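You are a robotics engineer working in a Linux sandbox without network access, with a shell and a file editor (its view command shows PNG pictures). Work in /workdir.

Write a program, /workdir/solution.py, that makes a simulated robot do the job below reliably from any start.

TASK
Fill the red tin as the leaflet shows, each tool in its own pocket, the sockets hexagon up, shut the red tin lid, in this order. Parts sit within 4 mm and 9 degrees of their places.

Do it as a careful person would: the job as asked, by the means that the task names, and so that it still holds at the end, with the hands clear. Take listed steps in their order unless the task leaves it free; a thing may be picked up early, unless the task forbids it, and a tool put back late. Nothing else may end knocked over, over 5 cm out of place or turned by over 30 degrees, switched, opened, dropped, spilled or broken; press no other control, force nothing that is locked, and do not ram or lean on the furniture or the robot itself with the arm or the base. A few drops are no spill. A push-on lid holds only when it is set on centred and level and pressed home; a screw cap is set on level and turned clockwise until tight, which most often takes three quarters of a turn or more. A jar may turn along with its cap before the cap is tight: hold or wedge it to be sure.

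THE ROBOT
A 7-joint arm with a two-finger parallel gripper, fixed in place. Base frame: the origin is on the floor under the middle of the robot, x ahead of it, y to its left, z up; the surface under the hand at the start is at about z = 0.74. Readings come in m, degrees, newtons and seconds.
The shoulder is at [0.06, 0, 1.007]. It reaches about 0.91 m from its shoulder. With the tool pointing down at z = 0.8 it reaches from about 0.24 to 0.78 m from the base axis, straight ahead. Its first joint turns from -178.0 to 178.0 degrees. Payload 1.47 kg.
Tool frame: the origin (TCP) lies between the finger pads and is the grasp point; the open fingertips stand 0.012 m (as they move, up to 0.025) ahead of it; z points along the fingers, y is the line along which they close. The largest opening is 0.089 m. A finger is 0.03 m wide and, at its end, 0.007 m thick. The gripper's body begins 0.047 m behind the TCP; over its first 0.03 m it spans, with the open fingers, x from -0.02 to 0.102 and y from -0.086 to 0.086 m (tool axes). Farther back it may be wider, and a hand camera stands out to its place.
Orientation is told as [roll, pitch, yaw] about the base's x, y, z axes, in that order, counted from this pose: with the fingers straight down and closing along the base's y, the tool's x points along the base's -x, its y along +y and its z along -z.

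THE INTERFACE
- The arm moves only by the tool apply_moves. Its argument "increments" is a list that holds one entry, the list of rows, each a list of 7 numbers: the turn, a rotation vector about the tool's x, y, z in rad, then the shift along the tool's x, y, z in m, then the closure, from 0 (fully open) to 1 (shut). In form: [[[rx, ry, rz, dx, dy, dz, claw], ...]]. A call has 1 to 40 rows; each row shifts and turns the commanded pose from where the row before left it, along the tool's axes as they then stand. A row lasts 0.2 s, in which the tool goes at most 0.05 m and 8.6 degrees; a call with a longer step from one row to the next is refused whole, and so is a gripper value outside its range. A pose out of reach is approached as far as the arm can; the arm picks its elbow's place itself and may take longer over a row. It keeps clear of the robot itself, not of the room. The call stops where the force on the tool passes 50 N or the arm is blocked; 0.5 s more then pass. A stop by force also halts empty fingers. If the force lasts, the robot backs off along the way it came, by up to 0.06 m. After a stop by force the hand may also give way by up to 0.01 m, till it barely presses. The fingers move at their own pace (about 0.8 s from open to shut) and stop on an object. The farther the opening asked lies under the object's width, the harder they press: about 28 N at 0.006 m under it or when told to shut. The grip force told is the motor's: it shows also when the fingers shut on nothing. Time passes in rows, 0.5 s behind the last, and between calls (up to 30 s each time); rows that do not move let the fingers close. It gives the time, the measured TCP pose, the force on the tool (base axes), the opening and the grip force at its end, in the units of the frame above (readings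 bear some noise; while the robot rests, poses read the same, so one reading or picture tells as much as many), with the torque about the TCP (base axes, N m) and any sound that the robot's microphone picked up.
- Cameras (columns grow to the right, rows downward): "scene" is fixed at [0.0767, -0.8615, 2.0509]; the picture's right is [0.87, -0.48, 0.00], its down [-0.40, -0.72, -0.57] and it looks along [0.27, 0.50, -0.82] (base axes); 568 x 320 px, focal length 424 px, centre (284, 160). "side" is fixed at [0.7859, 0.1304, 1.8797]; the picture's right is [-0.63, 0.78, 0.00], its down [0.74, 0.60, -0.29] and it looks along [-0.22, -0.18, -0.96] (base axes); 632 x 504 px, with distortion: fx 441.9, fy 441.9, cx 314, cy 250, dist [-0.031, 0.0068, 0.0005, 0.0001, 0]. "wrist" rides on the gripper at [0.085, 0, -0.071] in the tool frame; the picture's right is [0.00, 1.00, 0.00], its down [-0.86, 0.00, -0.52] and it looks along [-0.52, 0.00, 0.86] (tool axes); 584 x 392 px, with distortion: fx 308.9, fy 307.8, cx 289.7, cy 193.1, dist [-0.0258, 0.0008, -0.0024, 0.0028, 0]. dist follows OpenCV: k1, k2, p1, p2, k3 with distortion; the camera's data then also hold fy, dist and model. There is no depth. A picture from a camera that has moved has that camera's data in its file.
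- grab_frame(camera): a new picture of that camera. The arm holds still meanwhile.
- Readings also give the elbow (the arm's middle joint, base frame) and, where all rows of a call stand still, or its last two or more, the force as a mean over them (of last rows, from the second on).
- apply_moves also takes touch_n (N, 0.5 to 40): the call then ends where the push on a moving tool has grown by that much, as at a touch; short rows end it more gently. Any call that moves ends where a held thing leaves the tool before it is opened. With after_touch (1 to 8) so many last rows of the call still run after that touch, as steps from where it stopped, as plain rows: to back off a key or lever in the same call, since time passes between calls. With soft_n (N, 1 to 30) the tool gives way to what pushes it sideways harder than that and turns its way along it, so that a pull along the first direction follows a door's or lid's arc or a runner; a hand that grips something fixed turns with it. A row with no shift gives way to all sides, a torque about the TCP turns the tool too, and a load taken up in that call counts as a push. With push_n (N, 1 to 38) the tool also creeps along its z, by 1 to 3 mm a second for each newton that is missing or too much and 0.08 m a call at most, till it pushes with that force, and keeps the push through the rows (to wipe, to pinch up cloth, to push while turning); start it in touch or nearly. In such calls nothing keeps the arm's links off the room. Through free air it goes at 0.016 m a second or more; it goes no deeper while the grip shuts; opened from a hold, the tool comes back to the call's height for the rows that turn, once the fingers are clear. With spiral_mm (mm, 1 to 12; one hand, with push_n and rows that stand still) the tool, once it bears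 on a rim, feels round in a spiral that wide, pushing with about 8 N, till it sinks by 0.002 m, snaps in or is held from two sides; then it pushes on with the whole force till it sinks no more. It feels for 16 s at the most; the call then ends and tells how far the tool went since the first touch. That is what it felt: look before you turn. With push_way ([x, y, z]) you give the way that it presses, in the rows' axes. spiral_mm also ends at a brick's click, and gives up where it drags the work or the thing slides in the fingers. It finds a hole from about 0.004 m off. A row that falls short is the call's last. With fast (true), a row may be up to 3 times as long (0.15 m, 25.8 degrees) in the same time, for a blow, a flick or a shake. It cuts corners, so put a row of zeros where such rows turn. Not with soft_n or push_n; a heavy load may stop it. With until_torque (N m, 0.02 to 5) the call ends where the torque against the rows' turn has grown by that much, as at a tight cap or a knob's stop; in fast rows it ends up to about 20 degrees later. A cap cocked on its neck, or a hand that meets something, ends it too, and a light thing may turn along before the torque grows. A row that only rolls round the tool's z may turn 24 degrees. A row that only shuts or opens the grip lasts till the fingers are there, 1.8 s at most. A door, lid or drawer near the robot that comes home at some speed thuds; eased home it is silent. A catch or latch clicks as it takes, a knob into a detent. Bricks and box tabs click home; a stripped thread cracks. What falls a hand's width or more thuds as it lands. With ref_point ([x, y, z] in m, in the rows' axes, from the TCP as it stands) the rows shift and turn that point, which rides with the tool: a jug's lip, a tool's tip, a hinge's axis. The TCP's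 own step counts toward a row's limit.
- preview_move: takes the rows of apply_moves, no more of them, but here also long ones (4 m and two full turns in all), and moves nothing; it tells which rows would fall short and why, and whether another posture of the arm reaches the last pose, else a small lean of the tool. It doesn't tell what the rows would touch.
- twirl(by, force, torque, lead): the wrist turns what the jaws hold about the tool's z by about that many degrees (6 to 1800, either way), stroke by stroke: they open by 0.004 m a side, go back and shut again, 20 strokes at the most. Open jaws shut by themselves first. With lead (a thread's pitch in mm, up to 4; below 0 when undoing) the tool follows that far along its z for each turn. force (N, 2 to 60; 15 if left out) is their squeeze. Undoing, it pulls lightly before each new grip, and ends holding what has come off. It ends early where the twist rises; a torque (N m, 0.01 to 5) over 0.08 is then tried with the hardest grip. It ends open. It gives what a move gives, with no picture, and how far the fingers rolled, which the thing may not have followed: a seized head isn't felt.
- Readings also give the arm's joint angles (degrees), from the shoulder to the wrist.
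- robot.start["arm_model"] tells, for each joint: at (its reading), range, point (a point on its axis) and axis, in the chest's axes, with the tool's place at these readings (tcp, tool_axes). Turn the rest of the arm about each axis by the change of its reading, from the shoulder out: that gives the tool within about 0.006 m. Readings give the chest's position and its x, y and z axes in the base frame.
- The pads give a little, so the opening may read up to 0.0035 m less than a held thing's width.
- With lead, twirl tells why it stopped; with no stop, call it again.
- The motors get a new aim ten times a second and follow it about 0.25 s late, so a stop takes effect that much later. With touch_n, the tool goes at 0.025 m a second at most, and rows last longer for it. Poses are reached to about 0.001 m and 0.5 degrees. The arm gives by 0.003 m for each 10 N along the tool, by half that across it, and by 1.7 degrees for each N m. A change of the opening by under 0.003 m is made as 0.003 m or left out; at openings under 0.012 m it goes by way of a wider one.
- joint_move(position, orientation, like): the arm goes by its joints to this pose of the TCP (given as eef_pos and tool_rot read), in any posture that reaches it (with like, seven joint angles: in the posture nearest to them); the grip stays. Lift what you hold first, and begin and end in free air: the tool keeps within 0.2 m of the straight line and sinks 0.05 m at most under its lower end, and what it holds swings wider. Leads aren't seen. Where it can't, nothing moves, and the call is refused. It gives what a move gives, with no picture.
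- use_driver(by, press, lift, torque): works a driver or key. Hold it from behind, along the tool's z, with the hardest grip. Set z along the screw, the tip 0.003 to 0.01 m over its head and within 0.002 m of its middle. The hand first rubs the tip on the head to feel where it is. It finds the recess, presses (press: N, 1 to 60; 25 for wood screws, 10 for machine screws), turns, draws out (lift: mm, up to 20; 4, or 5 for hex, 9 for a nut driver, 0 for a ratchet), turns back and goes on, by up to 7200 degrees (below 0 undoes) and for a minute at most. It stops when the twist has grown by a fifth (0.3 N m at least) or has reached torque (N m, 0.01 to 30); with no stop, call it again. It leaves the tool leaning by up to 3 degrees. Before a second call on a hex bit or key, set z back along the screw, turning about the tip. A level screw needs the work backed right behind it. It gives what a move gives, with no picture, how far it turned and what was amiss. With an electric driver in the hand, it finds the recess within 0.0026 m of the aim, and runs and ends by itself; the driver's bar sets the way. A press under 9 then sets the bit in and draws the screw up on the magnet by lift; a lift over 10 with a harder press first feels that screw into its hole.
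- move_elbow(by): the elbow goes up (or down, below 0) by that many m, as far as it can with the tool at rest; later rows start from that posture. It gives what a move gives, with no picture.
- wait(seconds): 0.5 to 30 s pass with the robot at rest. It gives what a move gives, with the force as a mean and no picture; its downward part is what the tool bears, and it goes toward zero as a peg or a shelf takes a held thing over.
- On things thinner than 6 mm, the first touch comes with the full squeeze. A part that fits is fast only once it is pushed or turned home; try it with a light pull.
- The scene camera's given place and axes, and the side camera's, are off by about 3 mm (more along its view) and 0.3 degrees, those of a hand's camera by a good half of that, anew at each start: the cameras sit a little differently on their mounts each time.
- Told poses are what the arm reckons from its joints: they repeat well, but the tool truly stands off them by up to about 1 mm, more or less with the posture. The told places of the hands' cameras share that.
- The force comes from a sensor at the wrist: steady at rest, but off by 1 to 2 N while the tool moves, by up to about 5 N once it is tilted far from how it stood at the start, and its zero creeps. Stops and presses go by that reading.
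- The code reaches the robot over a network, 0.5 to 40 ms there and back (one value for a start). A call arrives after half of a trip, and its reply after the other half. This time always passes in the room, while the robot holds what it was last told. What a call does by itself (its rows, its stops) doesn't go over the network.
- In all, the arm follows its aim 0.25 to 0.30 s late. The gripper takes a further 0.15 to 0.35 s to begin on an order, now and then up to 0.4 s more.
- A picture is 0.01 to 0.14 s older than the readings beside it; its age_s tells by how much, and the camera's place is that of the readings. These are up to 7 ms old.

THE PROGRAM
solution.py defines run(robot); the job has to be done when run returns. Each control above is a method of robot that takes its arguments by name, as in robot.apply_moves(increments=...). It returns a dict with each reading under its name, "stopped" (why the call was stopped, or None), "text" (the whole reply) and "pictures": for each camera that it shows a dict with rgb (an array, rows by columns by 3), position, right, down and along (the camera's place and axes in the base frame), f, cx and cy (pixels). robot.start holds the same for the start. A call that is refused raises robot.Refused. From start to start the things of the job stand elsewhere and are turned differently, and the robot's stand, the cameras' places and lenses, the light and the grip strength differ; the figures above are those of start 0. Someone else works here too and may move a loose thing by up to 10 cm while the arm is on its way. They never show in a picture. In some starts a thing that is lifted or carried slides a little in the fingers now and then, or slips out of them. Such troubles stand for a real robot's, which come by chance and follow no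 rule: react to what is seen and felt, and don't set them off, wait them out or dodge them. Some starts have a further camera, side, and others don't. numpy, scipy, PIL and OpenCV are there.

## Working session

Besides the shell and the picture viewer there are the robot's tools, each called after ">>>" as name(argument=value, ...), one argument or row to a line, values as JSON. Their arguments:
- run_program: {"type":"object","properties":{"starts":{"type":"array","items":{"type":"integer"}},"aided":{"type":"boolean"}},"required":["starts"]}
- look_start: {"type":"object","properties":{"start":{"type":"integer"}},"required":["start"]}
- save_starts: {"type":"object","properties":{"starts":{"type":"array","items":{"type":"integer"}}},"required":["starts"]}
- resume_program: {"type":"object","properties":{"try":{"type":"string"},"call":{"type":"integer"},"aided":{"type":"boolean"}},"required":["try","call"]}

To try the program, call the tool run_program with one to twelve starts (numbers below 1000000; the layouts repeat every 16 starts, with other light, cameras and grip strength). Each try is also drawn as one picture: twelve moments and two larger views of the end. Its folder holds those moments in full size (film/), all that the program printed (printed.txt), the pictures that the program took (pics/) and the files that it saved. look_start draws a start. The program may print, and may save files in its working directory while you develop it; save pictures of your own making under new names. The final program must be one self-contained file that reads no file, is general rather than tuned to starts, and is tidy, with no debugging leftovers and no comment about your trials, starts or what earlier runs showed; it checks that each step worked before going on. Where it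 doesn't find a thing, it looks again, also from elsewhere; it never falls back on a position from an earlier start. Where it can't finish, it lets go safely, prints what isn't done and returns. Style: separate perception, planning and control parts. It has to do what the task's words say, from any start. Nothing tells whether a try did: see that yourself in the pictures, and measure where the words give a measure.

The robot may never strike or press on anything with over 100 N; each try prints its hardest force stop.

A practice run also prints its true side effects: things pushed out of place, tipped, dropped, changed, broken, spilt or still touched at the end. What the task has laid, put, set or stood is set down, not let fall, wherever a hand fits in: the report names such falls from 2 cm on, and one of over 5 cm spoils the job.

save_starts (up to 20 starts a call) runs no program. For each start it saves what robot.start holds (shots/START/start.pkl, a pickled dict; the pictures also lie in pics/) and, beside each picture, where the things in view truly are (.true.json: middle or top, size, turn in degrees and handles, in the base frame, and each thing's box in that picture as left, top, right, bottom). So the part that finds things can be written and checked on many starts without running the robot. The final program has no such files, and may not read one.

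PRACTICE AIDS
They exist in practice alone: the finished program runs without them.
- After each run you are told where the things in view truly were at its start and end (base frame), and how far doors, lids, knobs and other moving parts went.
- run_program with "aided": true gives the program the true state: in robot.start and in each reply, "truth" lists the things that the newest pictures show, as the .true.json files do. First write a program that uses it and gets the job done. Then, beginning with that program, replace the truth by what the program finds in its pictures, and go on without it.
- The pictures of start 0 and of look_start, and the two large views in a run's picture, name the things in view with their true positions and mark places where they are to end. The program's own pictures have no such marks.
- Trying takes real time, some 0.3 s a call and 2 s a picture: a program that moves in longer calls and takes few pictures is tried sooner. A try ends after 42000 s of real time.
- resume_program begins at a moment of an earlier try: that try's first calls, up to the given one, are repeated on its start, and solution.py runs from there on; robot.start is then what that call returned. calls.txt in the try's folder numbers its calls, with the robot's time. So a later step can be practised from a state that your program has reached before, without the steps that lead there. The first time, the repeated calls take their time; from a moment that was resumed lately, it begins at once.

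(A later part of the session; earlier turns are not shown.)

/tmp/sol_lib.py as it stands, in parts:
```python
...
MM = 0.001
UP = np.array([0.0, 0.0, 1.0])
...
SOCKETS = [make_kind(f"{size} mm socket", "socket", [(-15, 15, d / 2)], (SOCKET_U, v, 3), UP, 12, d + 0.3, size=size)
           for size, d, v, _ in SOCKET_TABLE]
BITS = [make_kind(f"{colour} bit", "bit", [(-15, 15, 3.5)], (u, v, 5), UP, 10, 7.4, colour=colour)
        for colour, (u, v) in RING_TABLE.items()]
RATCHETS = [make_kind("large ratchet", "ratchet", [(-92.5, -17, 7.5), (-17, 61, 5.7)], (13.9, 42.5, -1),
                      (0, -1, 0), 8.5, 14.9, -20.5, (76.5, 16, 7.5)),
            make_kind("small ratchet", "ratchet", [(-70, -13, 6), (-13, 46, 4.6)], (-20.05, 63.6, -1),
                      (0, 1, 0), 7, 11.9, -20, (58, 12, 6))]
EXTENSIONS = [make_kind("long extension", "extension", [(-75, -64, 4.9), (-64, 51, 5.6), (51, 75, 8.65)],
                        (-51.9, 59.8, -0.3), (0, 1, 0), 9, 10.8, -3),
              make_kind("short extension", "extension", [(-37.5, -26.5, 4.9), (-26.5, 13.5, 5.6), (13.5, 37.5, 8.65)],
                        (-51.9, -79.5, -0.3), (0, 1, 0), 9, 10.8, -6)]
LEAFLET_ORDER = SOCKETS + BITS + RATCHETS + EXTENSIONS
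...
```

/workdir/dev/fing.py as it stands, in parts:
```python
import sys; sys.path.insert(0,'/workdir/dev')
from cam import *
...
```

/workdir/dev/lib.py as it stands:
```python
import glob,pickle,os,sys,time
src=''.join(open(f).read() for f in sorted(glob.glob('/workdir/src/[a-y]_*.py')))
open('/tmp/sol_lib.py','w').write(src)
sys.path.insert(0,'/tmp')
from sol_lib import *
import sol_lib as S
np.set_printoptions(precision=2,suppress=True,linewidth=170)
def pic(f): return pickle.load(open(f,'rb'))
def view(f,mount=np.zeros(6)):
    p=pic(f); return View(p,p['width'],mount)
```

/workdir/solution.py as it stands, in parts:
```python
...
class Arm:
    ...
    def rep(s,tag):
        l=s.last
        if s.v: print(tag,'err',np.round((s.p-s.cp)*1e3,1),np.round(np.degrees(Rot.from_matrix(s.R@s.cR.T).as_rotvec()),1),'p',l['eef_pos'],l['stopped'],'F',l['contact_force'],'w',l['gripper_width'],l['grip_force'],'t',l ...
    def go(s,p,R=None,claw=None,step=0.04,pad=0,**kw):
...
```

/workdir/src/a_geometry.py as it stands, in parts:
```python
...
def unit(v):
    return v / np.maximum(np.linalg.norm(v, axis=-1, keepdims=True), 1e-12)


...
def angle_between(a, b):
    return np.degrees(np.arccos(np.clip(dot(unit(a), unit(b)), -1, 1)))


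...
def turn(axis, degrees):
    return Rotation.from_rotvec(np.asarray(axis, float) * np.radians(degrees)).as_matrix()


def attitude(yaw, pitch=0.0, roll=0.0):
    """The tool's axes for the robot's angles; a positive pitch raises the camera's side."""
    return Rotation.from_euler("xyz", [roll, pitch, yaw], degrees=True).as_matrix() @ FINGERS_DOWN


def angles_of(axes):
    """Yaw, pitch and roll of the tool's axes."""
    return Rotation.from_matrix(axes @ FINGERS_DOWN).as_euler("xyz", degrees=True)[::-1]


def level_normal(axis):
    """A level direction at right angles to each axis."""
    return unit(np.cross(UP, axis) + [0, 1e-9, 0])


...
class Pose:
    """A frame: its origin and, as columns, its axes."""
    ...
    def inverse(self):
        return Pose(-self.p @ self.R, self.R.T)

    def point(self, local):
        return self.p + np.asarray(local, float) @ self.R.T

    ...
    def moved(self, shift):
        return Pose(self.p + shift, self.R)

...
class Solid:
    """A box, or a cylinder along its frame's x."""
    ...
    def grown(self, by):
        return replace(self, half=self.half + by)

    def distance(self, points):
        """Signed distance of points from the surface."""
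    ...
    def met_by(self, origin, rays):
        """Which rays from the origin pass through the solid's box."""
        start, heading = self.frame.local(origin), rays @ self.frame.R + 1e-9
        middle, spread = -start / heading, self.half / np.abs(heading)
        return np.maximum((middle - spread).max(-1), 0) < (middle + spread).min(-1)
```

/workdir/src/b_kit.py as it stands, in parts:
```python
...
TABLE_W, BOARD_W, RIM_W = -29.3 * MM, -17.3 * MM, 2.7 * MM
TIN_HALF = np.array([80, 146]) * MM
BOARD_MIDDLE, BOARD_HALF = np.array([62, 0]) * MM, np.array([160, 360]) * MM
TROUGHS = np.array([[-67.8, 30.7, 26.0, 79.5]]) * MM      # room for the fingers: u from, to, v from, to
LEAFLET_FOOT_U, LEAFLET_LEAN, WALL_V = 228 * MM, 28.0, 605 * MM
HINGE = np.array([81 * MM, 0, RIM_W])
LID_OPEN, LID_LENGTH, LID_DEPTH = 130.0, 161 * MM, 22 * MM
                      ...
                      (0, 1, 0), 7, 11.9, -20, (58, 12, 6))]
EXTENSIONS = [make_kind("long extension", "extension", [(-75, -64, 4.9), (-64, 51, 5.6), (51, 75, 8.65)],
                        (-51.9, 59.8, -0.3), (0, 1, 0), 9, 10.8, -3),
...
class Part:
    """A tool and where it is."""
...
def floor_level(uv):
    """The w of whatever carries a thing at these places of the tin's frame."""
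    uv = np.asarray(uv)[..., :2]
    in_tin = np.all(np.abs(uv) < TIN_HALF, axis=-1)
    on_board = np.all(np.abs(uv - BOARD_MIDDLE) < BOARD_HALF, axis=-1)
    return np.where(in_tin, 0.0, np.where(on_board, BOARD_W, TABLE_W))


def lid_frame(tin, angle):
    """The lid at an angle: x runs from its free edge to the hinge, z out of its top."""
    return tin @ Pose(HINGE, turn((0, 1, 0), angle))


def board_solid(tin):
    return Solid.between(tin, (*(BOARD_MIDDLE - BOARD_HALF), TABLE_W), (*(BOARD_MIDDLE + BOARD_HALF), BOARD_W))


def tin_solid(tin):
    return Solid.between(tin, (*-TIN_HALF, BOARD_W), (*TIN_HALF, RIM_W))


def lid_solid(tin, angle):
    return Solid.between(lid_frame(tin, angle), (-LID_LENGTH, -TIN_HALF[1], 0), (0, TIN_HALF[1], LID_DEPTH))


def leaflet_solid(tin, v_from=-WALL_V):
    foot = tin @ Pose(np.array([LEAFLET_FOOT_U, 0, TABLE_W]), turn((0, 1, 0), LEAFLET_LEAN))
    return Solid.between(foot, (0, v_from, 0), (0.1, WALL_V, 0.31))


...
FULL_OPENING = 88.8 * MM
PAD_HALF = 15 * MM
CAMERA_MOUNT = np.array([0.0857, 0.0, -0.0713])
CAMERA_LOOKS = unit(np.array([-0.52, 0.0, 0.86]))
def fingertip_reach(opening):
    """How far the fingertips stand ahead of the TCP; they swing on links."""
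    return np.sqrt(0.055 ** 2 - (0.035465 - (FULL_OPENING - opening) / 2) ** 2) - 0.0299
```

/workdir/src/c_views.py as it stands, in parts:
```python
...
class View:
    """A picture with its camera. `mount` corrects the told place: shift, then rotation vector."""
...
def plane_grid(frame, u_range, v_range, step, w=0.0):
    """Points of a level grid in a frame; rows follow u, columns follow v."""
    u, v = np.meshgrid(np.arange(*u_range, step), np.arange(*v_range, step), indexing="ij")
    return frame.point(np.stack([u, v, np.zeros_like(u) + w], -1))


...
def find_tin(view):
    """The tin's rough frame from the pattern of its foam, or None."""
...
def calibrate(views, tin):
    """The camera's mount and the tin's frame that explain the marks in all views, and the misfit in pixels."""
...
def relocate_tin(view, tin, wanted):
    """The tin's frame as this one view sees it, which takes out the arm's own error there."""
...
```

View /workdir/view/a.png

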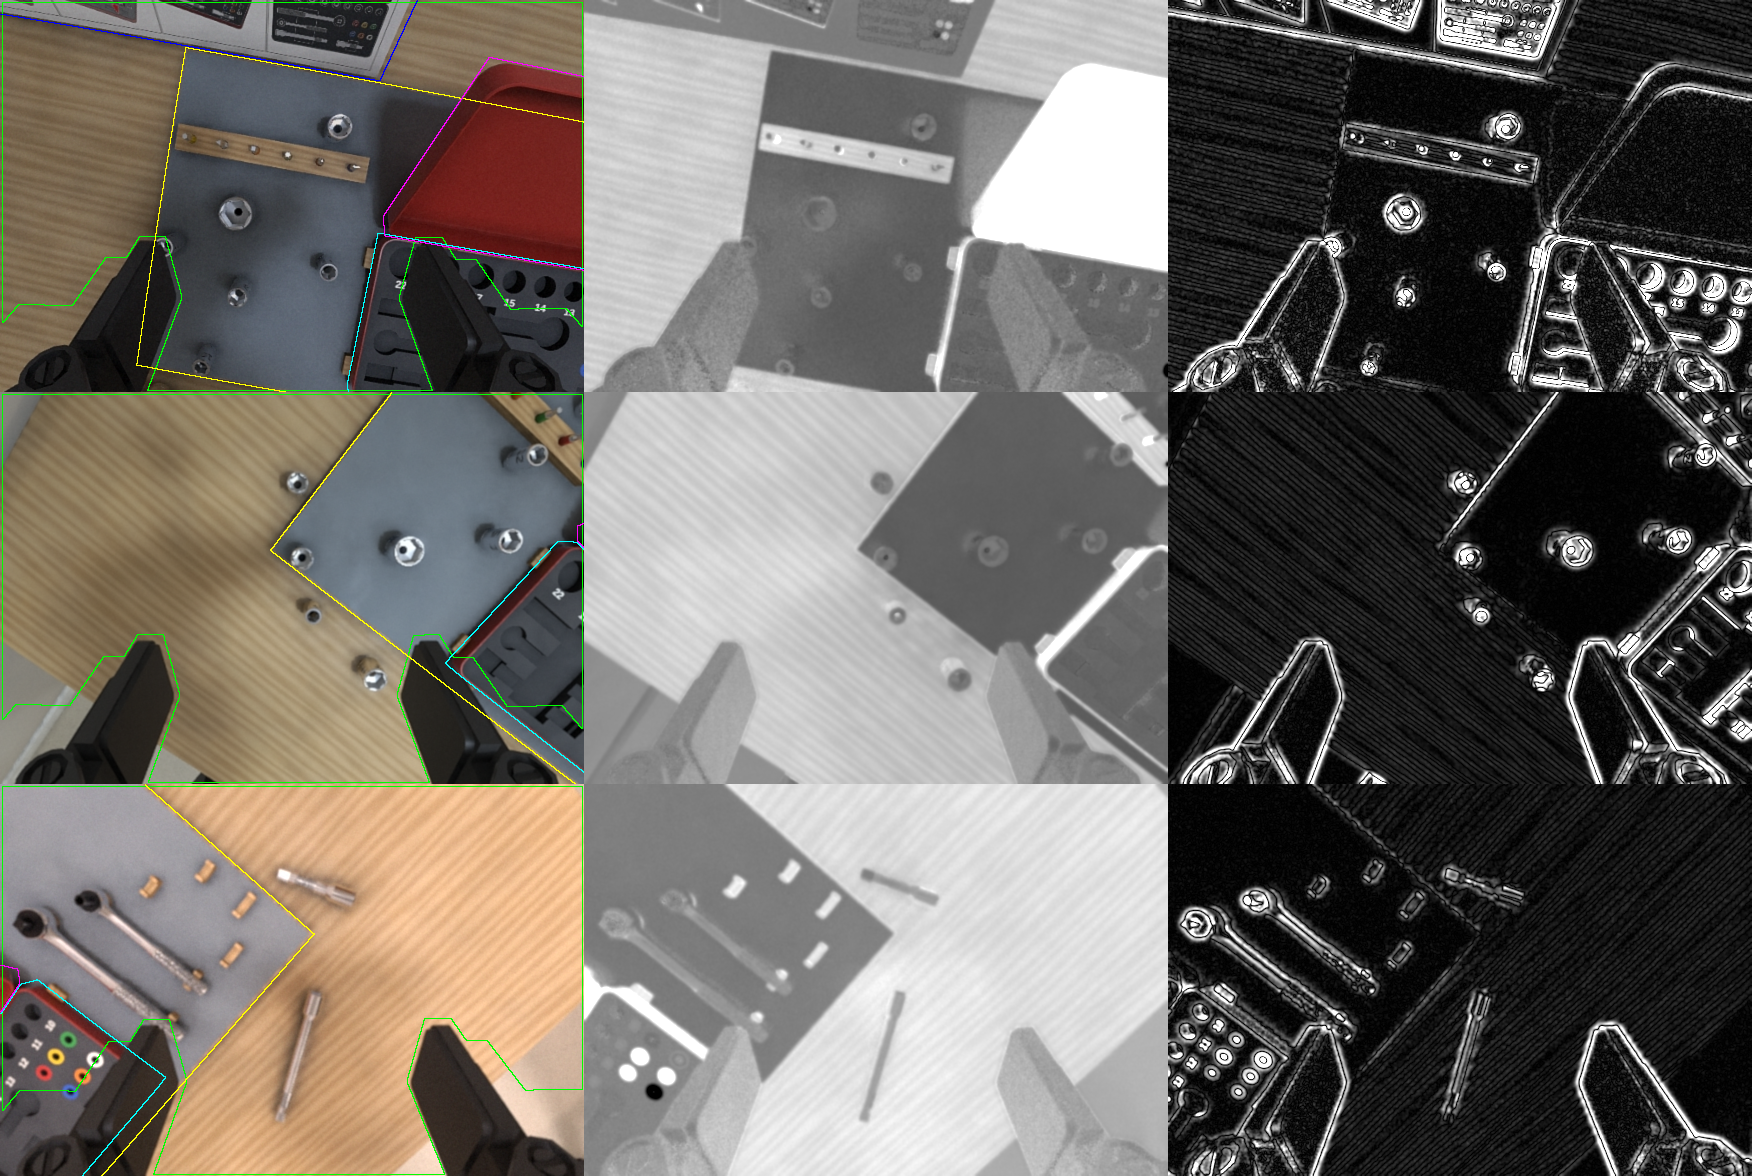

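```bash
cd /workdir; cat > src/p_planning.py <<'E'
# ======================================================================================
# Planning: reach, clearance, grips and routes
# ======================================================================================

SHOULDER = np.array([0.06, 0.0, 1.007])
UPPER_ARM, FOREARM = np.array([0.0525, 0.293]), np.array([0.0775, 0.3425])     # offset, length
WRIST_OFFSET, WRIST_LENGTH, LONGEST_SPAN = 0.076, 0.247, 0.640
TRAVEL_W = 26 * MM          # hand and load travel above this level, over all that stands on the board
PICK_ROOM, RELEASE_ROOM = 12 * MM, 4.5 * MM      # how much wider than a part the fingers open
APPROACH = 32 * MM


def posture(tools):
    """For each tool pose: the joint angles with the elbow up, the wrist's place, and whether the arm gets there."""
    p, R = np.array([t.p for t in tools]), np.array([t.R for t in tools])
    x, z = R[..., 0], R[..., 2]
    hub = p - WRIST_LENGTH * z - SHOULDER
    upper, fore, forearm = np.linalg.norm(UPPER_ARM), np.linalg.norm(FOREARM), unit(hub)
    for _ in range(6):
        side = unit(forearm - dot(forearm, z)[:, None] * z)
        wrist = hub - WRIST_OFFSET * side
        span, bearing = np.linalg.norm(wrist, axis=1), np.arctan2(wrist[:, 1], wrist[:, 0])
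        lean = np.arccos(wrist[:, 2] / span)
        shoulder = lean - np.arccos(np.clip((upper ** 2 + span ** 2 - fore ** 2) / (2 * upper * span), -1, 1))
        slope = lean + np.arccos(np.clip((fore ** 2 + span ** 2 - upper ** 2) / (2 * fore * span), -1, 1))
        shoulder, slope = shoulder - np.arctan2(*UPPER_ARM), slope + np.arctan2(*FOREARM)
        forearm = np.column_stack([np.sin(slope) * np.cos(bearing), np.sin(slope) * np.sin(bearing), np.cos(slope)])
    across, bend = level_normal(wrist), unit(np.cross(forearm, z))
    joints = np.degrees(np.column_stack([
        bearing, shoulder, 0 * span, slope - shoulder,
        np.arctan2(dot(np.cross(across, bend), forearm), dot(across, bend)),
        np.arccos(dot(forearm, z)), np.arctan2(dot(np.cross(side, x), z), dot(side, x))]))
    reached = ((span < LONGEST_SPAN) & (joints[:, 3] < 160) & (np.abs(joints[:, 4]) < 110)
               & (joints[:, 5] > 14) & (np.abs(joints[:, 6]) < 150))
    return joints, wrist + SHOULDER, reached


def yaw_within_limits(tool):
    """The tool's angles, with the yaw counted so that moving between two of them spares the last joint's stop."""
    yaw, pitch, roll = angles_of(tool.R)
    bearing = np.degrees(np.arctan2(tool.p[1], tool.p[0] - SHOULDER[0]))
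    return np.array([bearing + (yaw - bearing) % 360, pitch, roll])


def between(start, end, step, degrees=7.0):
    """Poses on the way from start to end, the end included."""
    first, last = yaw_within_limits(start), yaw_within_limits(end)
    count = int(np.ceil(max(np.linalg.norm(end.p - start.p) / step, np.abs(last - first).sum() / degrees, 1)))
    return [Pose(start.p + share * (end.p - start.p), attitude(*(first + share * (last - first))))
            for share in np.arange(1, count + 1) / count]


def hand_balls(opening):
    """Balls (x, y, z, radius) in the tool's frame that make up the hand."""
    tip, gap = fingertip_reach(opening) / MM, opening / 2 / MM
    finger = [(x, y, 0, 0) for x in np.linspace(-15, 15, 7) for y in (0, 7)]
    finger += [(x, 3.5, back, 3.7) for x in np.linspace(-11.5, 11.5, 5) for back in (4, 9)]
    finger += [(x, 6.5, back, 7) for x in (-8.5, 0, 8.5) for back in (17, 27)]
    finger += [(x, y, back, r) for x in (-6, 6) for y, back, r in ((12, 41, 13), (26, 61, 16))]
    balls = [(x, side * (gap + y), tip - back, r) for x, y, back, r in finger for side in (-1, 1)]
    balls += [(0, side * y, z, r) for side in (-1, 1) for y, z, r in ((gap / 2 + 30, -65, 22), (20, -100, 38))]
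    balls += [(0, 0, -140, 42), (0, 0, -190, 42), (0, 0, -240, 48)]
    balls += [(91, 0, -81, 29), (62, 0, -118, 16)]
    return np.array(balls) * MM


def part_solids(part):
    """Cylinders that make up a part."""
    solids = [Solid.between(part.pose, (a, -r, -r), (b, r, r), round=True) for a, b, r in part.kind.body]
    if part.kind.head:
        place, radius, half = part.kind.head
        drive = part.pose @ Pose(np.array([place, 0, 0]), turn((0, 1, 0), -90))
        solids.append(Solid.between(drive, (-half, -radius, -radius), (21 * MM, radius, radius), round=True))
    return solids


def load_balls(held):
    """Balls in the tool's frame around a held part, whose pose is given in that frame."""
    balls = []
    for solid in part_solids(held):
        length, radius = solid.half[:2]
        inset = max(length - radius / 2, 0)
        for along in np.linspace(-inset, inset, int(length / 0.008) + 2):
            balls.append([*solid.frame.point((along, 0, 0)), radius])
    return np.array(balls)


class Scene:
    """What the hand has to keep clear of."""

    def __init__(self, tin, parts=(), fittings=(), lid_angle=LID_OPEN):
        self.tin = tin
        (u0, u1, v0, v1), (u, v) = TROUGH, TIN_HALF
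        self.floors = [Solid.between(tin, (-1, -1, TABLE_W - 0.1), (1, 1, TABLE_W)), board_solid(tin),
                       Solid.between(tin, (-u, -v, BOARD_W), (u, v, TROUGH_W))]
        self.floors += [Solid.between(tin, (a, c, BOARD_W), (b, d, 0))
                        for a, b, c, d in ((-u, u0, -v, v), (u1, u, -v, v), (-u, u, -v, v0), (-u, u, v1, v))]
        self.floors += [Solid.between(tin, (a, c, BOARD_W), (b, d, RIM_W)) for a, b, c, d in (
            (-u, 2 * MM - u, -v, v), (u - 2 * MM, u, -v, v), (-u, u, -v, 2 * MM - v), (-u, u, v - 2 * MM, v))]
        self.lid = lid_solid(tin, lid_angle)
        self.tall = [self.lid.grown(3 * MM), leaflet_solid(tin).grown(8 * MM),
                     Solid.between(tin, (-1, WALL_V, -1), (1, 1, 1)), Solid.between(tin, (WALL_U, -1, -1), (1, 1, 1))]
        self.things = [solid.grown(1.5 * MM) for solid in [s for part in parts for s in part_solids(part)] + list(fittings)]

    @staticmethod
    def gap(solids, tools, balls):
        """The least distance between the solids and the balls carried through these tool poses."""
        centres = np.concatenate([tool.point(balls[:, :3]) for tool in tools])
        radii = np.tile(balls[:, 3], len(tools))
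        low, high, least = (centres - radii[:, None]).min(0), (centres + radii[:, None]).max(0), 0.02
        for solid in solids:
            extent = np.abs(solid.frame.R) @ solid.half + least
            if np.all(solid.frame.p - extent < high) and np.all(solid.frame.p + extent > low):
                least = min(least, (solid.distance(centres) - radii).min())
        return least

    def room(self, tools, opening):
        """The hand's distance from things in these poses; negative if it touches them or a floor."""
        balls = hand_balls(opening)
        if self.gap(self.floors, tools, balls) < 0.3 * MM:
            return -1.0
        return self.gap(self.tall + self.things, tools, balls)

    def passable(self, tools, balls):
        _, wrists, reached = posture(tools)
        wrist_balls = np.column_stack([wrists, np.full(len(wrists), 0.06)])
        return (reached.all() and self.gap(self.tall, tools, balls) > 3 * MM
                and self.gap(self.tall + self.things, [Pose(np.zeros(3), np.eye(3))], wrist_balls) > 0)

    def route(self, start, goal, opening, held=None):
        """Waypoints from start to goal: up, across as low as is safe, and down. None if there is no way."""
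        balls = hand_balls(opening) if held is None else np.vstack([hand_balls(opening), load_balls(held)])
        turning = [start] + between(start, Pose(goal.p, goal.R), step=1.0, degrees=15)
        hang = max(-(balls[:, :3] @ tool.R[2] - balls[:, 3]).min() for tool in turning)
        lowest = self.tin.p[2] + TRAVEL_W + hang
        v_start, v_goal = self.tin.local([start.p, goal.p])[:, 1]

        def front(v, attitude_of):
            return Pose(self.tin.point((-0.05, np.clip(v, -0.3, 0.3), 0)), attitude_of.R)

        middle = (v_start + v_goal) / 2
        detours = ([], [front(middle, turning[len(turning) // 2])],
                   [front(v_start, start), front(v_goal, goal)],
                   [front(v_start, start), front(middle, start), front(middle, goal), front(v_goal, goal)])
        for level, detour in product(lowest + np.array([0, 0.02, 0.05, 0.09, 0.13]), detours):
            ends = [Pose(np.r_[t.p[:2], max(t.p[2], level)], t.R) for t in (start, goal)]
            height = max(level, min(start.p[2], goal.p[2]))
            stops = [ends[0]] + [Pose(np.r_[t.p[:2], height], t.R) for t in detour] + [ends[1]]
            way = [tool for a, b in zip(stops, stops[1:]) for tool in between(a, b, 0.015, 10)]
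            rises = between(start, ends[0], 0.02)[1:] + between(goal, ends[1], 0.02)
            if self.passable(way[1:] + rises, balls):
                return stops + [goal]
        return None

    def lookout(self, target, direction, distance, near):
        """A tool pose close to `near` whose camera sees the target from about that direction, or None."""
        for lean in (1.0, 0.5, 0.0):
            way = unit(lean * direction + (1 - lean) * UP)
            camera = target + distance * way
            if self.lid.met_by(target, way[None])[0]:
                continue
            options = [attitude(yaw, pitch) for yaw in range(0, 360, 15) for pitch in (0, 10, 20, 30, 40)]
            tools = [Pose(camera - R @ CAMERA_MOUNT, R) for R in options]
            sights = np.array([-way @ R for R in options])
            off_centre = angle_between(sights, unit(CAMERA_LOOKS + (0.08, 0, 0)))
            swing = np.array([np.abs(yaw_within_limits(t) - yaw_within_limits(near)).sum() for t in tools])
            usable = posture(tools)[2] & (off_centre < 24)
            for index in sorted(np.flatnonzero(usable), key=lambda i: off_centre[i] + swing[i] / 5):
                if self.room([tools[index]], FULL_OPENING) > 8 * MM:
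                    return tools[index]
        return None

    def free_spots(self, near):
        """Bare places on the table or the board, the nearest first."""
        spots = plane_grid(self.tin, (-0.22, 0.2), (-0.5, 0.5), 0.03).reshape(-1, 3)
        local = self.tin.local(spots)
        around = np.array([floor_level(local[:, :2] + shift) for shift in product((-0.03, 0.03), repeat=2)])
        spots = spots + np.outer(around[0], UP)
        bare = np.min([solid.distance(spots) for solid in self.things + self.tall + [tin_solid(self.tin)]], axis=0) > 0.045
        handy = np.abs(np.linalg.norm(spots[:, :2] - SHOULDER[:2], axis=1) - 0.5) < 0.13
        spots = spots[bare & handy & (np.ptp(around, axis=0) == 0)]
        return spots[np.argsort(np.linalg.norm(spots - near, axis=1))]


def hold(kind, slant, along, beyond):
    """The tool's pose in a part's frame.

    `slant` is 0 for fingers that come along the axis from its upper end and +-90 from the side. The middle
    of the fingertips lies at `along` on the axis and `beyond` past it.
    """
    sin, cos = np.sin(np.radians(slant)), np.cos(np.radians(slant))
    axes = np.column_stack([(sin, 0, cos), (0, 1, 0), (-cos, 0, sin)])
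    return Pose(np.array([along, 0, np.sign(slant) * beyond]) - fingertip_reach(kind.grip_width) * axes[:, 2], axes)


def end_holds(kind):
    """From above on a standing part, the pads' corners staying above the foam when it is seated."""
    lowest = kind.sink - kind.half_length + 3.5 * MM
    return [hold(kind, slant, lowest + PAD_HALF * abs(np.sin(np.radians(slant))), 0)
            for slant in (0, -6, 6, -12, 12, -18, 18)]


def side_holds(kind):
    """From above on a lying part, at several depths."""
    return [hold(kind, side * (90 + lean), kind.grip_at, depth * MM - PAD_HALF * abs(np.sin(np.radians(lean))))
            for depth in (5, 3.5, 2.2) for lean in (0, -6, 6, -12, 12) for side in (-1, 1)
            if depth * MM - PAD_HALF * abs(np.sin(np.radians(lean))) > 1.5 * MM]


def corner_holds(kind):
    """Askew, so that the pads clear the floor both when the part lies and when it stands."""
    return [hold(kind, slant, 2 * MM - kind.half_length + PAD_HALF * abs(np.sin(np.radians(slant))),
                 kind.radius - 1.5 * MM - PAD_HALF * np.cos(np.radians(slant))) for slant in (-30, 30, -60, 60)]


@dataclass(frozen=True)
class Transfer:
    """Where the tool takes a part, and where it leaves it."""
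    pick: Pose
    place: Pose
    goal: Pose
    cost: float


def tool_options(scene, pose, grip, opening, steepest, spins):
    """The workable tool poses for one hold, spun about the part's axis, each with its cost."""
    tools = [pose @ Pose(np.zeros(3), turn((1, 0, 0), spin)) @ grip for spin in spins]
    tools = [tool for tool in tools if angle_between(tool.z, -UP) < steepest]
    options = []
    for tool in tools:
        way = [tool, tool.moved(-tool.z * APPROACH / 2), tool.moved(-tool.z * APPROACH), tool.moved(UP * 0.05)]
        joints, _, reached = posture(way)
        room = scene.room(way[:3], opening) if reached.all() else -1
        if room > 0:
            strain = max(abs(joints[0, 6]) - 110, 0) / 10
            options.append((tool, angle_between(tool.z, -UP) / 3 + max(12 - room / MM, 0) + strain))
    return options


def best_transfer(scene, part, holds, goal, steepest=35):
    """The best way to bring a part to a goal pose with one of these holds, or None."""
    kind, best = part.kind, None

    def spins(pose):
        if abs(pose.x[2]) > 0.8:
            return np.arange(0, 360, 15) + angles_of(scene.tin.R @ FINGERS_DOWN)[0]
        return np.add.outer([0, 180], [0] if kind.head else [0, -5, 5, -10, 10, -15, 15]).ravel()

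    for rank, grip in enumerate(holds):
        picks = tool_options(scene, part.pose, grip, kind.grip_width + PICK_ROOM, steepest, spins(part.pose))
        if not picks:
            continue
        for pick, pick_cost in picks[:0]:
            pass
        lifted = goal if goal.x[2] > 0.8 else None
        places = tool_options(scene, goal, grip, kind.grip_width + RELEASE_ROOM, steepest, spins(goal))
        for (pick, pick_cost), (place, place_cost) in product(picks, places):
            yaw, _, roll = np.abs(yaw_within_limits(pick) - yaw_within_limits(place))
            cost = rank / 10 + pick_cost + place_cost + yaw / (3 if kind.family == "bit" else 60) + roll / 3
            if best is None or cost < best.cost:
                best = Transfer(pick, place, goal, cost)
    return best


E
python3 - <<'E'
s=open('/workdir/src/b_kit.py').read()
s=s.replace('TROUGHS = np.array([[-67.8, 30.7, 26.0, 79.5]]) * MM      # room for the fingers: u from, to, v from, to','TROUGH, TROUGH_W = np.array([-67.8, 30.7, 26.0, 79.5]) * MM, -10 * MM     # room for the fingers: its u and v limits')
s=s.replace('LEAFLET_FOOT_U, LEAFLET_LEAN, WALL_V = 228 * MM, 28.0, 605 * MM','LEAFLET_FOOT_U, LEAFLET_LEAN, WALL_U, WALL_V = 228 * MM, 28.0, 430 * MM, 605 * MM')
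open('/workdir/src/b_kit.py','w').write(s)
E
```

```text
(no output)
```

```bash
cd /workdir; python3 - <<'E'
s=open('src/p_planning.py').read()
s=s.replace('''        for pick, pick_cost in picks[:0]:
            pass
        lifted = goal if goal.x[2] > 0.8 else None
''','')
open('src/p_planning.py','w').write(s)
E
cat > src/r_arm.py <<'E'
# ======================================================================================
# Control: the arm
# ======================================================================================

class Setback(Exception):
    """A step did not work; the job looks again and goes on from what it finds."""


class Arm:
    """Moves the tool through poses in the base frame and keeps track of the commanded pose."""

    def __init__(self, robot):
        self.robot, self.reading = robot, robot.start
        self.aim, self.claw = self.pose, 1 - self.opening / FULL_OPENING
        self.mount = np.zeros(6)

    @property
    def pose(self):
        roll, pitch, yaw = self.reading["tool_rot"]
        return Pose(np.array(self.reading["eef_pos"], float), attitude(yaw, pitch, roll))

    @property
    def opening(self):
        return self.reading["gripper_width"]

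    def look(self):
        return View(self.robot.grab_frame(camera="wrist")["pictures"]["wrist"], self.opening, self.mount)

    def send(self, poses, **options):
        """Run through the poses, one a row. False if the robot stopped on the way."""
        rows, last = [], self.aim
        for pose in poses:
            step, last = last.inverse() @ pose, pose
            rows.append([*Rotation.from_matrix(step.R).as_rotvec().tolist(), *step.p.tolist(), float(self.claw)])
        for first in range(0, len(rows), 40):
            self.reading = self.robot.apply_moves(increments=[rows[first:first + 40]], **options)
            if self.reading["stopped"]:
                self.aim = self.pose
                return False
        off = last.inverse() @ self.pose
        astray = np.linalg.norm(off.p) > 3 * MM or Rotation.from_matrix(off.R).magnitude() > np.radians(1.2)
        self.aim = self.pose if astray else last
        return np.linalg.norm(off.p) < 6 * MM

    def travel(self, waypoints, step=0.035):
        """Go through free air, pausing at each corner so that it is not cut."""
        poses, last = [], self.aim
        for point in waypoints:
            leg = between(last, point, step)
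            if np.linalg.norm(point.p - last.p) > 0.2 * MM or not np.allclose(point.R, last.R, atol=1e-3):
                poses += leg + [point]
            last = point
        if not self.send(poses + [last]):
            raise Setback(f"the arm fell short of its way ({self.reading['stopped'] or 'out of reach'})")

    def shift(self, by, step=0.012):
        self.travel([self.aim.moved(by)], step)

    def settle(self, target, within=0.25 * MM):
        """Bring the measured pose onto a target close by."""
        self.travel([target], 0.012)
        for _ in range(3):
            miss = target.p - self.pose.p
            if np.linalg.norm(miss[:2]) < within:
                break
            self.send([self.aim.moved(miss)] * 2)

    def feel(self, by, force=3.0, step=3 * MM):
        """Move straight until something is touched. Returns how much of the way was left."""
        start, before, way = self.aim, self.pose.p, unit(by)
        if self.send(between(start, start.moved(by), step), touch_n=force):
            return 0.0
        gone = (self.pose.p - before) @ way
        self.aim = start.moved(way * gone)
        return np.linalg.norm(by) - gone

    def set_opening(self, opening):
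        self.claw = float(np.clip(1 - opening / FULL_OPENING, 0, 1))
        self.send([self.aim])

    def unwind(self, tool):
        """Go to a pose in free air by the joints, into the plain posture with the elbow up."""
        yaw, pitch, roll = angles_of(tool.R)
        self.reading = self.robot.joint_move(position=tool.p.tolist(), orientation=[roll, pitch, yaw],
                                             like=posture([tool])[0][0].tolist())
        self.aim = self.pose if self.reading["stopped"] else tool


E
cat > dev/exp1.py <<'E'
import pickle,sys
NUM={'twenty-two':22,'nineteen':19,'seventeen':17,'fifteen':15,'fourteen':14,'thirteen':13,'twelve':12,'eleven':11,'ten':10}
def kind_of(name):
    w=name.split()
    if 'socket' in name: return next(k for k in SOCKETS if k.size==NUM[w[0]])
    if w[-1]=='bit': return next(k for k in BITS if k.colour==w[0])
    if w[-1]=='ratchet': return RATCHETS[w[0]=='small']
    if w[-1]=='extension': return EXTENSIONS[w[0]=='short']
LOG=open('log.txt','w')
class Spy:
    """Passes calls to the robot, logs them and keeps the truth."""
    def __init__(s,robot):
        s.r=robot; s.start=robot.start; s.Refused=robot.Refused; s.truth={}; s.n=0; s.last=robot.start; s.tag=''; s.take(robot.start); s.calls=0
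    def take(s,d):
        for t in d.get('truth') or []: s.truth[t['name']]=dict(t,seen=s.n)
    def __getattr__(s,name):
        def call(**kw):
            d=getattr(s.r,name)(**kw); s.calls+=1
            if name=='grab_frame':
                s.n+=1; s.take(d); p=dict(d['pictures'][kw['camera']]); p.update(truth=dict(s.truth),n=s.n,width=s.last['gripper_width'],eef_pos=s.last['eef_pos'],tool_rot=s.last['tool_rot'],call=s.calls)
                pickle.dump(p,open(f'{s.n:03d}_{s.tag}.pkl','wb')); print(s.calls,'pic',s.n,s.tag,file=LOG)
            else:
                s.last=d
                extra={k:v for k,v in d.items() if k not in ('stopped','text','time','eef_pos','tool_rot','contact_force','wrist_torque','gripper_width','grip_force','joint angles','elbow','chest position','chest axes','truth','pictures','arm_model') and not k.startswith('joints allow')}
                print(s.calls,name[:5],len(kw.get('increments',[[]])[0]),{k:v for k,v in kw.items() if k not in('increments','position','orientation','like')} or '','t',d['time'],d['eef_pos'],d['tool_rot'],'F',d['contact_force'],'T',d['wrist_torque'],'w',d['gripper_width'],d['grip_force'],np.round(d['joint angles']).astype(int).tolist(),(d['stopped'] or '')[:90],extra or '',file=LOG)
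            LOG.flush()
            return d
        return call
def say(*a):
    print(*a); print('##',*a,file=LOG)
E
cat > dev/exp2.py <<'E'
def run(robot):
    np.set_printoptions(precision=1,suppress=True)
    spy=Spy(robot); arm=Arm(spy)
    R=attitude(180,20); arm.unwind(Pose(np.array([0.52,0,1.12]),R)); arm.set_opening(FULL_OPENING)
    spy.tag='over'; tin=find_tin(arm.look())
    views=[]; spy.tag='cal'
    for cam,pitch,yaw in [((0.01,0,0.22),30,180),((-0.015,-0.14,0.18),0,90),((-0.015,-0.02,0.18),0,90),((-0.015,0.04,0.18),0,270),((-0.015,0.16,0.18),0,270)]:
        R=tin.R@attitude(yaw,pitch); goal=Pose(tin.point(cam)-R@CAMERA_MOUNT,R)
        arm.travel(Scene(tin).route(arm.aim,goal,FULL_OPENING)); views.append(arm.look())
    arm.mount,tin,mis=calibrate(views,tin)
    pickle.dump((arm.mount,tin.p,tin.R),open('cal.pickle','wb'))
    fit=[Solid.between(tin,(0.125,0.17,BOARD_W),(0.149,0.35,BOARD_W+0.012))]+[Solid.between(tin,(u-0.004,v-0.013,BOARD_W),(u+0.004,v+0.013,BOARD_W+0.015)) for u,v in ((-.047,-.2),(-.045,-.252),(-.05,-.295),(.04,-.295),(-.031,-.337),(.012,-.337))]
    def known():
        out={}
        for n,t in spy.truth.items():
            k=kind_of(n)
            if k is None: continue
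            y=np.radians(t['yaw'])
            if k.upright: ax=UP if t['tilt']<45 else np.array([np.sin(y),-np.cos(y),0])
            else: ax=np.array([np.cos(y),np.sin(y),0])*(-1 if k.family=='extension' else 1)
            c=np.array(t['centre'],float)
            if k.head: c[2]-=0.0065 if k is RATCHETS[0] else 0.0075
            out[k]=(Part(k,Pose.along(c,ax)),t)
        return out
    def scene(but=None): return Scene(tin,[p for k,(p,t) in known().items() if k is not but],fit)
    def go(goal,opening,held=None,sc=None):
        way=(sc or scene()).route(arm.aim,goal,opening,held)
        if way is None: raise Setback('no route')
        arm.travel(way)
    def peek(target,d,dist):
        t=scene().lookout(target,d,dist,arm.aim)
        if t is None: say('no lookout',target,d); return
        go(t,FULL_OPENING); return arm.look()
    spy.tag='survey'
    for u,v in ((0.13,0.45),(0.13,0.25),(-0.1,0.4),(-0.1,0.2),(-0.1,0),(-0.1,-0.2),(-0.1,-0.4),(0.05,-0.3)):
        peek(tin.point((u,v,TABLE_W)),UP,0.3)
    for k in LEAFLET_ORDER:
      nm=k.name.replace(' ','')[:9]
      for attempt in range(2):
        try:
            if k not in known(): say(nm,'unknown'); break
            part,t=known()[k]
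            if arm.opening<0.08: arm.set_opening(FULL_OPENING)
            spy.tag=nm+'_look'; side=part.pose.y
            odd=t['tilt']>(10 if k.upright else 8)
            angs=(0,180) if not odd and k.upright else (0,180,90,270)
            for a in angs:
                lean=45 if a%180 else 22
                peek(part.pose.p+UP*0.01*part.standing,np.cos(np.radians(lean))*UP+np.sin(np.radians(lean))*(turn(UP,a)@side),0.21 if k.half_length>0.05 else 0.17)
            part,t=known()[k]
            if odd or t['tilt']>10: say(nm,'skip',t['centre'],t['yaw'],t['tilt']); break
            holds=end_holds(k) if k.upright else side_holds(k)
            tr=best_transfer(scene(k),part,holds,tin@k.seat)
            if tr is None: say(nm,'no transfer'); break
            o=k.grip_width+PICK_ROOM; arm.claw=1-o/FULL_OPENING
            go(tr.pick.moved(-tr.pick.z*APPROACH),FULL_OPENING,sc=scene(k))
            spy.tag=nm+'_hover'; arm.look()
            p2=known()[k][0]; d=p2.pose.p-part.pose.p
            if np.linalg.norm(d)>0.003: say(nm,'MOVED',d*1e3); continue
            arm.settle(tr.pick.moved(-tr.pick.z*APPROACH))
            left=arm.feel(tr.pick.z*APPROACH,3,4*MM)
            arm.set_opening(0); w=arm.opening
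            held=Part(k,arm.pose.inverse()@part.pose)
            spy.tag=nm+'_grip'; arm.look()
            arm.shift(UP*0.03)
            go(tr.place.moved(UP*(k.sink+0.008)),w,held,scene(k))
            spy.tag=nm+'_seat'; v=arm.look(); t2=relocate_tin(v,tin,range(15))
            now=arm.pose.local(known()[k][0].pose.p); slid=(now-held.pose.p)*1e3
            tq=arm.reading['wrist_torque']
            dx=tr.place.x*((tr.pick.inverse()@part.pose).p[0]-held.pose.p[0])
            tgt=tr.place.moved(t2.point(k.seat.p)-tin.point(k.seat.p)+dx)
            arm.settle(tgt.moved(UP*(k.sink+0.003)))
            l2=arm.feel(-UP*(k.sink+0.005),3,2*MM)
            if l2>0.008 and k.upright:
                c=arm.aim; got=0
                for i in range(1,20):
                    arm.shift(UP*0.002); a=i*2.4; r=0.0005*np.sqrt(i)
                    arm.settle(Pose(tgt.p+[r*np.cos(a),r*np.sin(a),k.sink+0.002],tgt.R))
                    l3=arm.feel(-UP*(k.sink+0.004),3,2*MM)
                    if l3<0.008: got=i; break
                say('  search',got,np.array([r*np.cos(a),r*np.sin(a)])*1e3)
            arm.set_opening(w+RELEASE_ROOM); arm.shift(UP*0.035)
            spy.tag=nm+'_done'; arm.look(); t=known()[k][1]
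            say(nm,'pick',np.round(angles_of(tr.pick.R)),'place',np.round(angles_of(tr.place.R)),'left %.1f w %.1f'%(left*1e3,w*1e3),'slid',slid,'tin',(t2.p-tin.p)*1e3,'left %.1f'%(l2*1e3),'end',tin.local(t['centre'])*1e3-k.seat.p*1e3,t['yaw'],t['tilt'],tq if not k.upright else '')
            break
        except Setback as e:
            say(nm,'SETBACK',e,'w',arm.opening,'at',arm.pose.p*1e3,'call',spy.calls)
            spy.tag=nm+'_lost'; arm.look()
            if arm.opening>0.004 and arm.claw==1 and 'left' not in str(e): return
            arm.set_opening(0.04); arm.shift(UP*0.06); arm.look(); say('   now',known()[k][1]['centre'],known()[k][1]['tilt'])
E
cat src/[a-y]_*.py dev/exp1.py dev/exp2.py > solution.py
cat > dev/t_plan.py <<'E'
from lib import *
tin=Pose(np.array([0.5553,-0.232,0.7693]),np.eye(3))
t=Pose(np.array([0.5115,-0.2307,0.8206]),attitude(180)); print(posture([t])[0])
for k,c,ax in ((SOCKETS[0],(0.747,0.106,0.767),UP),(SOCKETS[0],(0.793,0.207,0.767),UP),(SOCKETS[3],(0.628,-0.056,0.767),UP),(BITS[3],(0.692,-0.047,0.769),UP),(RATCHETS[0],(0.581,-0.432,0.7645),(1,0,0)),(RATCHETS[1],(0.569,-0.484,0.7645),(1,0,0)),(EXTENSIONS[0],(0.426,-0.467,0.747),(0,1,0)),(EXTENSIONS[1],(0.597,-0.538,0.747),(-.93,.37,0))):
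    t0=time.time(); sc=Scene(tin); p=Part(k,Pose.along(c,ax))
    tr=best_transfer(sc,p,end_holds(k) if k.upright else side_holds(k),tin@k.seat)
    if tr is None: print(k.name,None); continue
    t1=time.time(); w=sc.route(tr.pick.moved(UP*.03),tr.place.moved(UP*.02),k.grip_width,Part(k,tr.pick.inverse()@p.pose))
    print(k.name,angles_of(tr.pick.R),angles_of(tr.place.R),tr.pick.p*1e3,tr.place.p*1e3,'%.1f'%tr.cost,w and [x.p[2].round(3) for x in w],'%.1f %.1f'%(t1-t0,time.time()-t1))
E
python3 dev/t_plan.py
```

```text
[[-27.07  18.51   0.   119.08   0.    42.42 -27.07]]
22 mm socket [150.  12.   0.] [180.  12.   0.] [742.54 108.57 794.84] [ 608.05 -112.3   800.14] 12.7 [np.float64(0.846), np.float64(0.846), np.float64(0.82)] 0.2 0.0
22 mm socket None
15 mm socket [120.  12.   0.] [180.  12.   0.] [625.39 -51.49 795.14] [ 607.99 -217.1   800.44] 13.3 [np.float64(0.844), np.float64(0.844), np.float64(0.82)] 0.3 0.0
blue bit [-90.  -6.   0.] [-90.  -6.   0.] [692.   -44.4  793.78] [ 539.3  -307.4   799.08] 4.6 [np.float64(0.837), np.float64(0.837), np.float64(0.837), np.float64(0.837), np.float64(0.819)] 0.3 0.0
large ratchet None
small ratchet [180.   0.   0.] [-90.   0.   0.] [ 549.   -484.    784.52] [ 535.25 -188.4   788.32] 1.8 [np.float64(0.827), np.float64(0.827), np.float64(0.808)] 0.0 0.0
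long extension [90.  0.  0.] [90.  0.  0.] [ 426.   -470.    766.99] [ 503.4  -175.2   788.99] 0.0 [np.float64(0.824), np.float64(0.824), np.float64(0.809)] 0.2 0.0
short extension None
```

```bash
cd /workdir; python3 - <<'E'
s=open('src/p_planning.py').read()
s=s.replace('''        self.tall = [self.lid.grown(3 * MM), leaflet''','''        self.floors.append(Solid.between(tin, (u - 2 * MM, -v, BOARD_W), (u + 0.02, v, RIM_W + 1.5 * MM)))     # the hinge
        lid_face = Solid.between(lid_frame(tin, lid_angle), (-LID_LENGTH - 0.012, -v - 0.004, -2 * MM), (-0.015, v + 0.004, 0.026))
        self.tall = [lid_face, leaflet''')
s=s.replace('''    lowest = kind.sink - kind.half_length + 3.5 * MM
    return [hold(kind, slant, lowest + PAD_HALF * abs(np.sin(np.radians(slant))), 0)
            for slant in (0, -6, 6, -12, 12, -18, 18)]''','''    foam = kind.sink - kind.half_length
    return [hold(kind, slant, foam + above * MM + PAD_HALF * abs(np.sin(np.radians(slant))), 0)
            for slant in (0, -6, 6, -12, 12, -18, 18) for above in (3, 5)]''')
s=s.replace('''        places = tool_options(scene, goal, grip, kind.grip_width + RELEASE_ROOM, steepest, spins(goal))
''','''        for drop in (0,) if kind.upright else (0, 3 * MM, 5 * MM, 7 * MM):
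            places = tool_options(scene, goal.moved(UP * drop), grip, kind.grip_width + RELEASE_ROOM, steepest, spins(goal))
            if places:
                break
''')
s=s.replace("cost = rank / 10 + pick_cost","cost = rank / 5 + drop / MM + pick_cost")
s=s.replace("12 * MM, 4.5 * MM","12 * MM, 4 * MM")
s=s.replace("        return self.gap(self.tall + self.things, tools, balls)","        return min(self.gap(self.things, tools, balls), 3 * self.gap(self.tall, tools, balls))")
open('src/p_planning.py','w').write(s)
s=open('src/b_kit.py').read()
s=s.replace("[-67.8, 30.7, 26.0, 79.5]","[-68.0, 31.0, 26.0, 79.5]")
open('src/b_kit.py','w').write(s)
E
sed -i 's/\[x.p\[2\].round(3) for x in w\]/np.array([x.p[2]*1e3 for x in w])/' dev/t_plan.py; python3 dev/t_plan.py;  cat src/[a-y]_*.py dev/exp1.py dev/exp2.py > solution.py
```

```text
[[-27.07  18.51   0.   119.08   0.    42.42 -27.07]]
22 mm socket [-120.    0.    0.] [-135.    0.    0.] [747.   106.   793.76] [ 613.2  -112.3   799.06] 0.6 [844.49 844.49 819.06] 0.7 0.0
22 mm socket None
15 mm socket [90.  0.  0.] [90.  0.  0.] [628.   -56.   794.07] [ 613.2  -217.1   799.37] 0.2 [842.72 842.72 819.37] 0.7 0.0
blue bit [-75.   0.   0.] [-75.   0.   0.] [692.   -47.   791.85] [ 539.3  -310.    797.15] 2.8 [834.9  834.9  834.9  834.9  817.15] 0.7 0.0
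large ratchet [180.   0.   0.] [90.  0.  0.] [ 560.5  -432.    784.58] [ 569.2  -169.    788.38] 1.7 [830.88 830.88 830.88 808.38] 0.0 0.0
small ratchet [180.   0.   0.] [-90.   0.   0.] [ 549.   -484.    784.52] [ 535.25 -188.4   788.32] 1.9 [827.32 827.32 808.32] 0.0 0.0
long extension [90.  0.  0.] [90.  0.  0.] [ 426.   -470.    766.99] [ 503.4  -175.2   788.99] 0.0 [823.94 823.94 808.99] 0.3 0.0
short extension None
```

```bash
cd /workdir; cat > /tmp/t.py <<'E'
import sys; sys.path.insert(0,'/workdir/dev')
from lib import *
tin=Pose(np.array([0.6053,-0.132,0.7693]),np.eye(3)); sc=Scene(tin)
def span(t): return np.linalg.norm(posture([t])[1]-SHOULDER)
for pitch in (0,6,12,18,24):
  for z in (0.77,0.795,0.845):
    t=Pose(np.array([0.793,0.207,z]),attitude(195,pitch)); t=t.moved(-t.z*0.025); print(pitch,z,'%.4f'%span(t),posture([t])[0],end=' | ' if z<0.8 else '\n')
E
python3 /tmp/t.py
```

```text
0 0.77 0.6866 [[15.77 76.92  0.   22.91 -0.   80.17  0.77]] | 0 0.795 0.6883 [[15.77 74.84  0.   22.91 -0.   82.25  0.77]] | 0 0.845 0.6944 [[15.77 70.73  0.   22.91 -0.   86.36  0.77]]
6 0.77 0.6582 [[15.8  77.62  0.   22.91 -0.09 73.48  0.82]] | 6 0.795 0.6596 [[15.8  75.44  0.   22.91 -0.09 75.65  0.81]] | 6 0.845 0.6653 [[15.8  71.15  0.   22.91 -0.08 79.94  0.81]]
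12 0.77 0.6309 [[15.82 63.96  0.   49.98 -0.21 54.05  0.92]] | 12 0.795 0.6319 [[15.82 62.12  0.   49.2  -0.2  56.68  0.91]] | 12 0.845 0.6369 [[15.82 59.93  0.   44.96 -0.19 63.11  0.89]]
18 0.77 0.6053 [[15.83 57.01  0.   65.25 -0.4  39.74  1.1 ]] | 18 0.795 0.6058 [[15.83 54.77  0.   65.03 -0.38 42.21  1.08]] | 18 0.845 0.6098 [[15.84 51.17  0.   63.02 -0.35 47.82  1.03]]
24 0.77 0.5819 [[15.82 53.08  0.   75.59 -0.73 27.34  1.4 ]] | 24 0.795 0.5816 [[15.83 50.55  0.   75.71 -0.68 29.75  1.35]] | 24 0.845 0.5843 [[15.84 46.22  0.   74.65 -0.6  35.13  1.26]]
```

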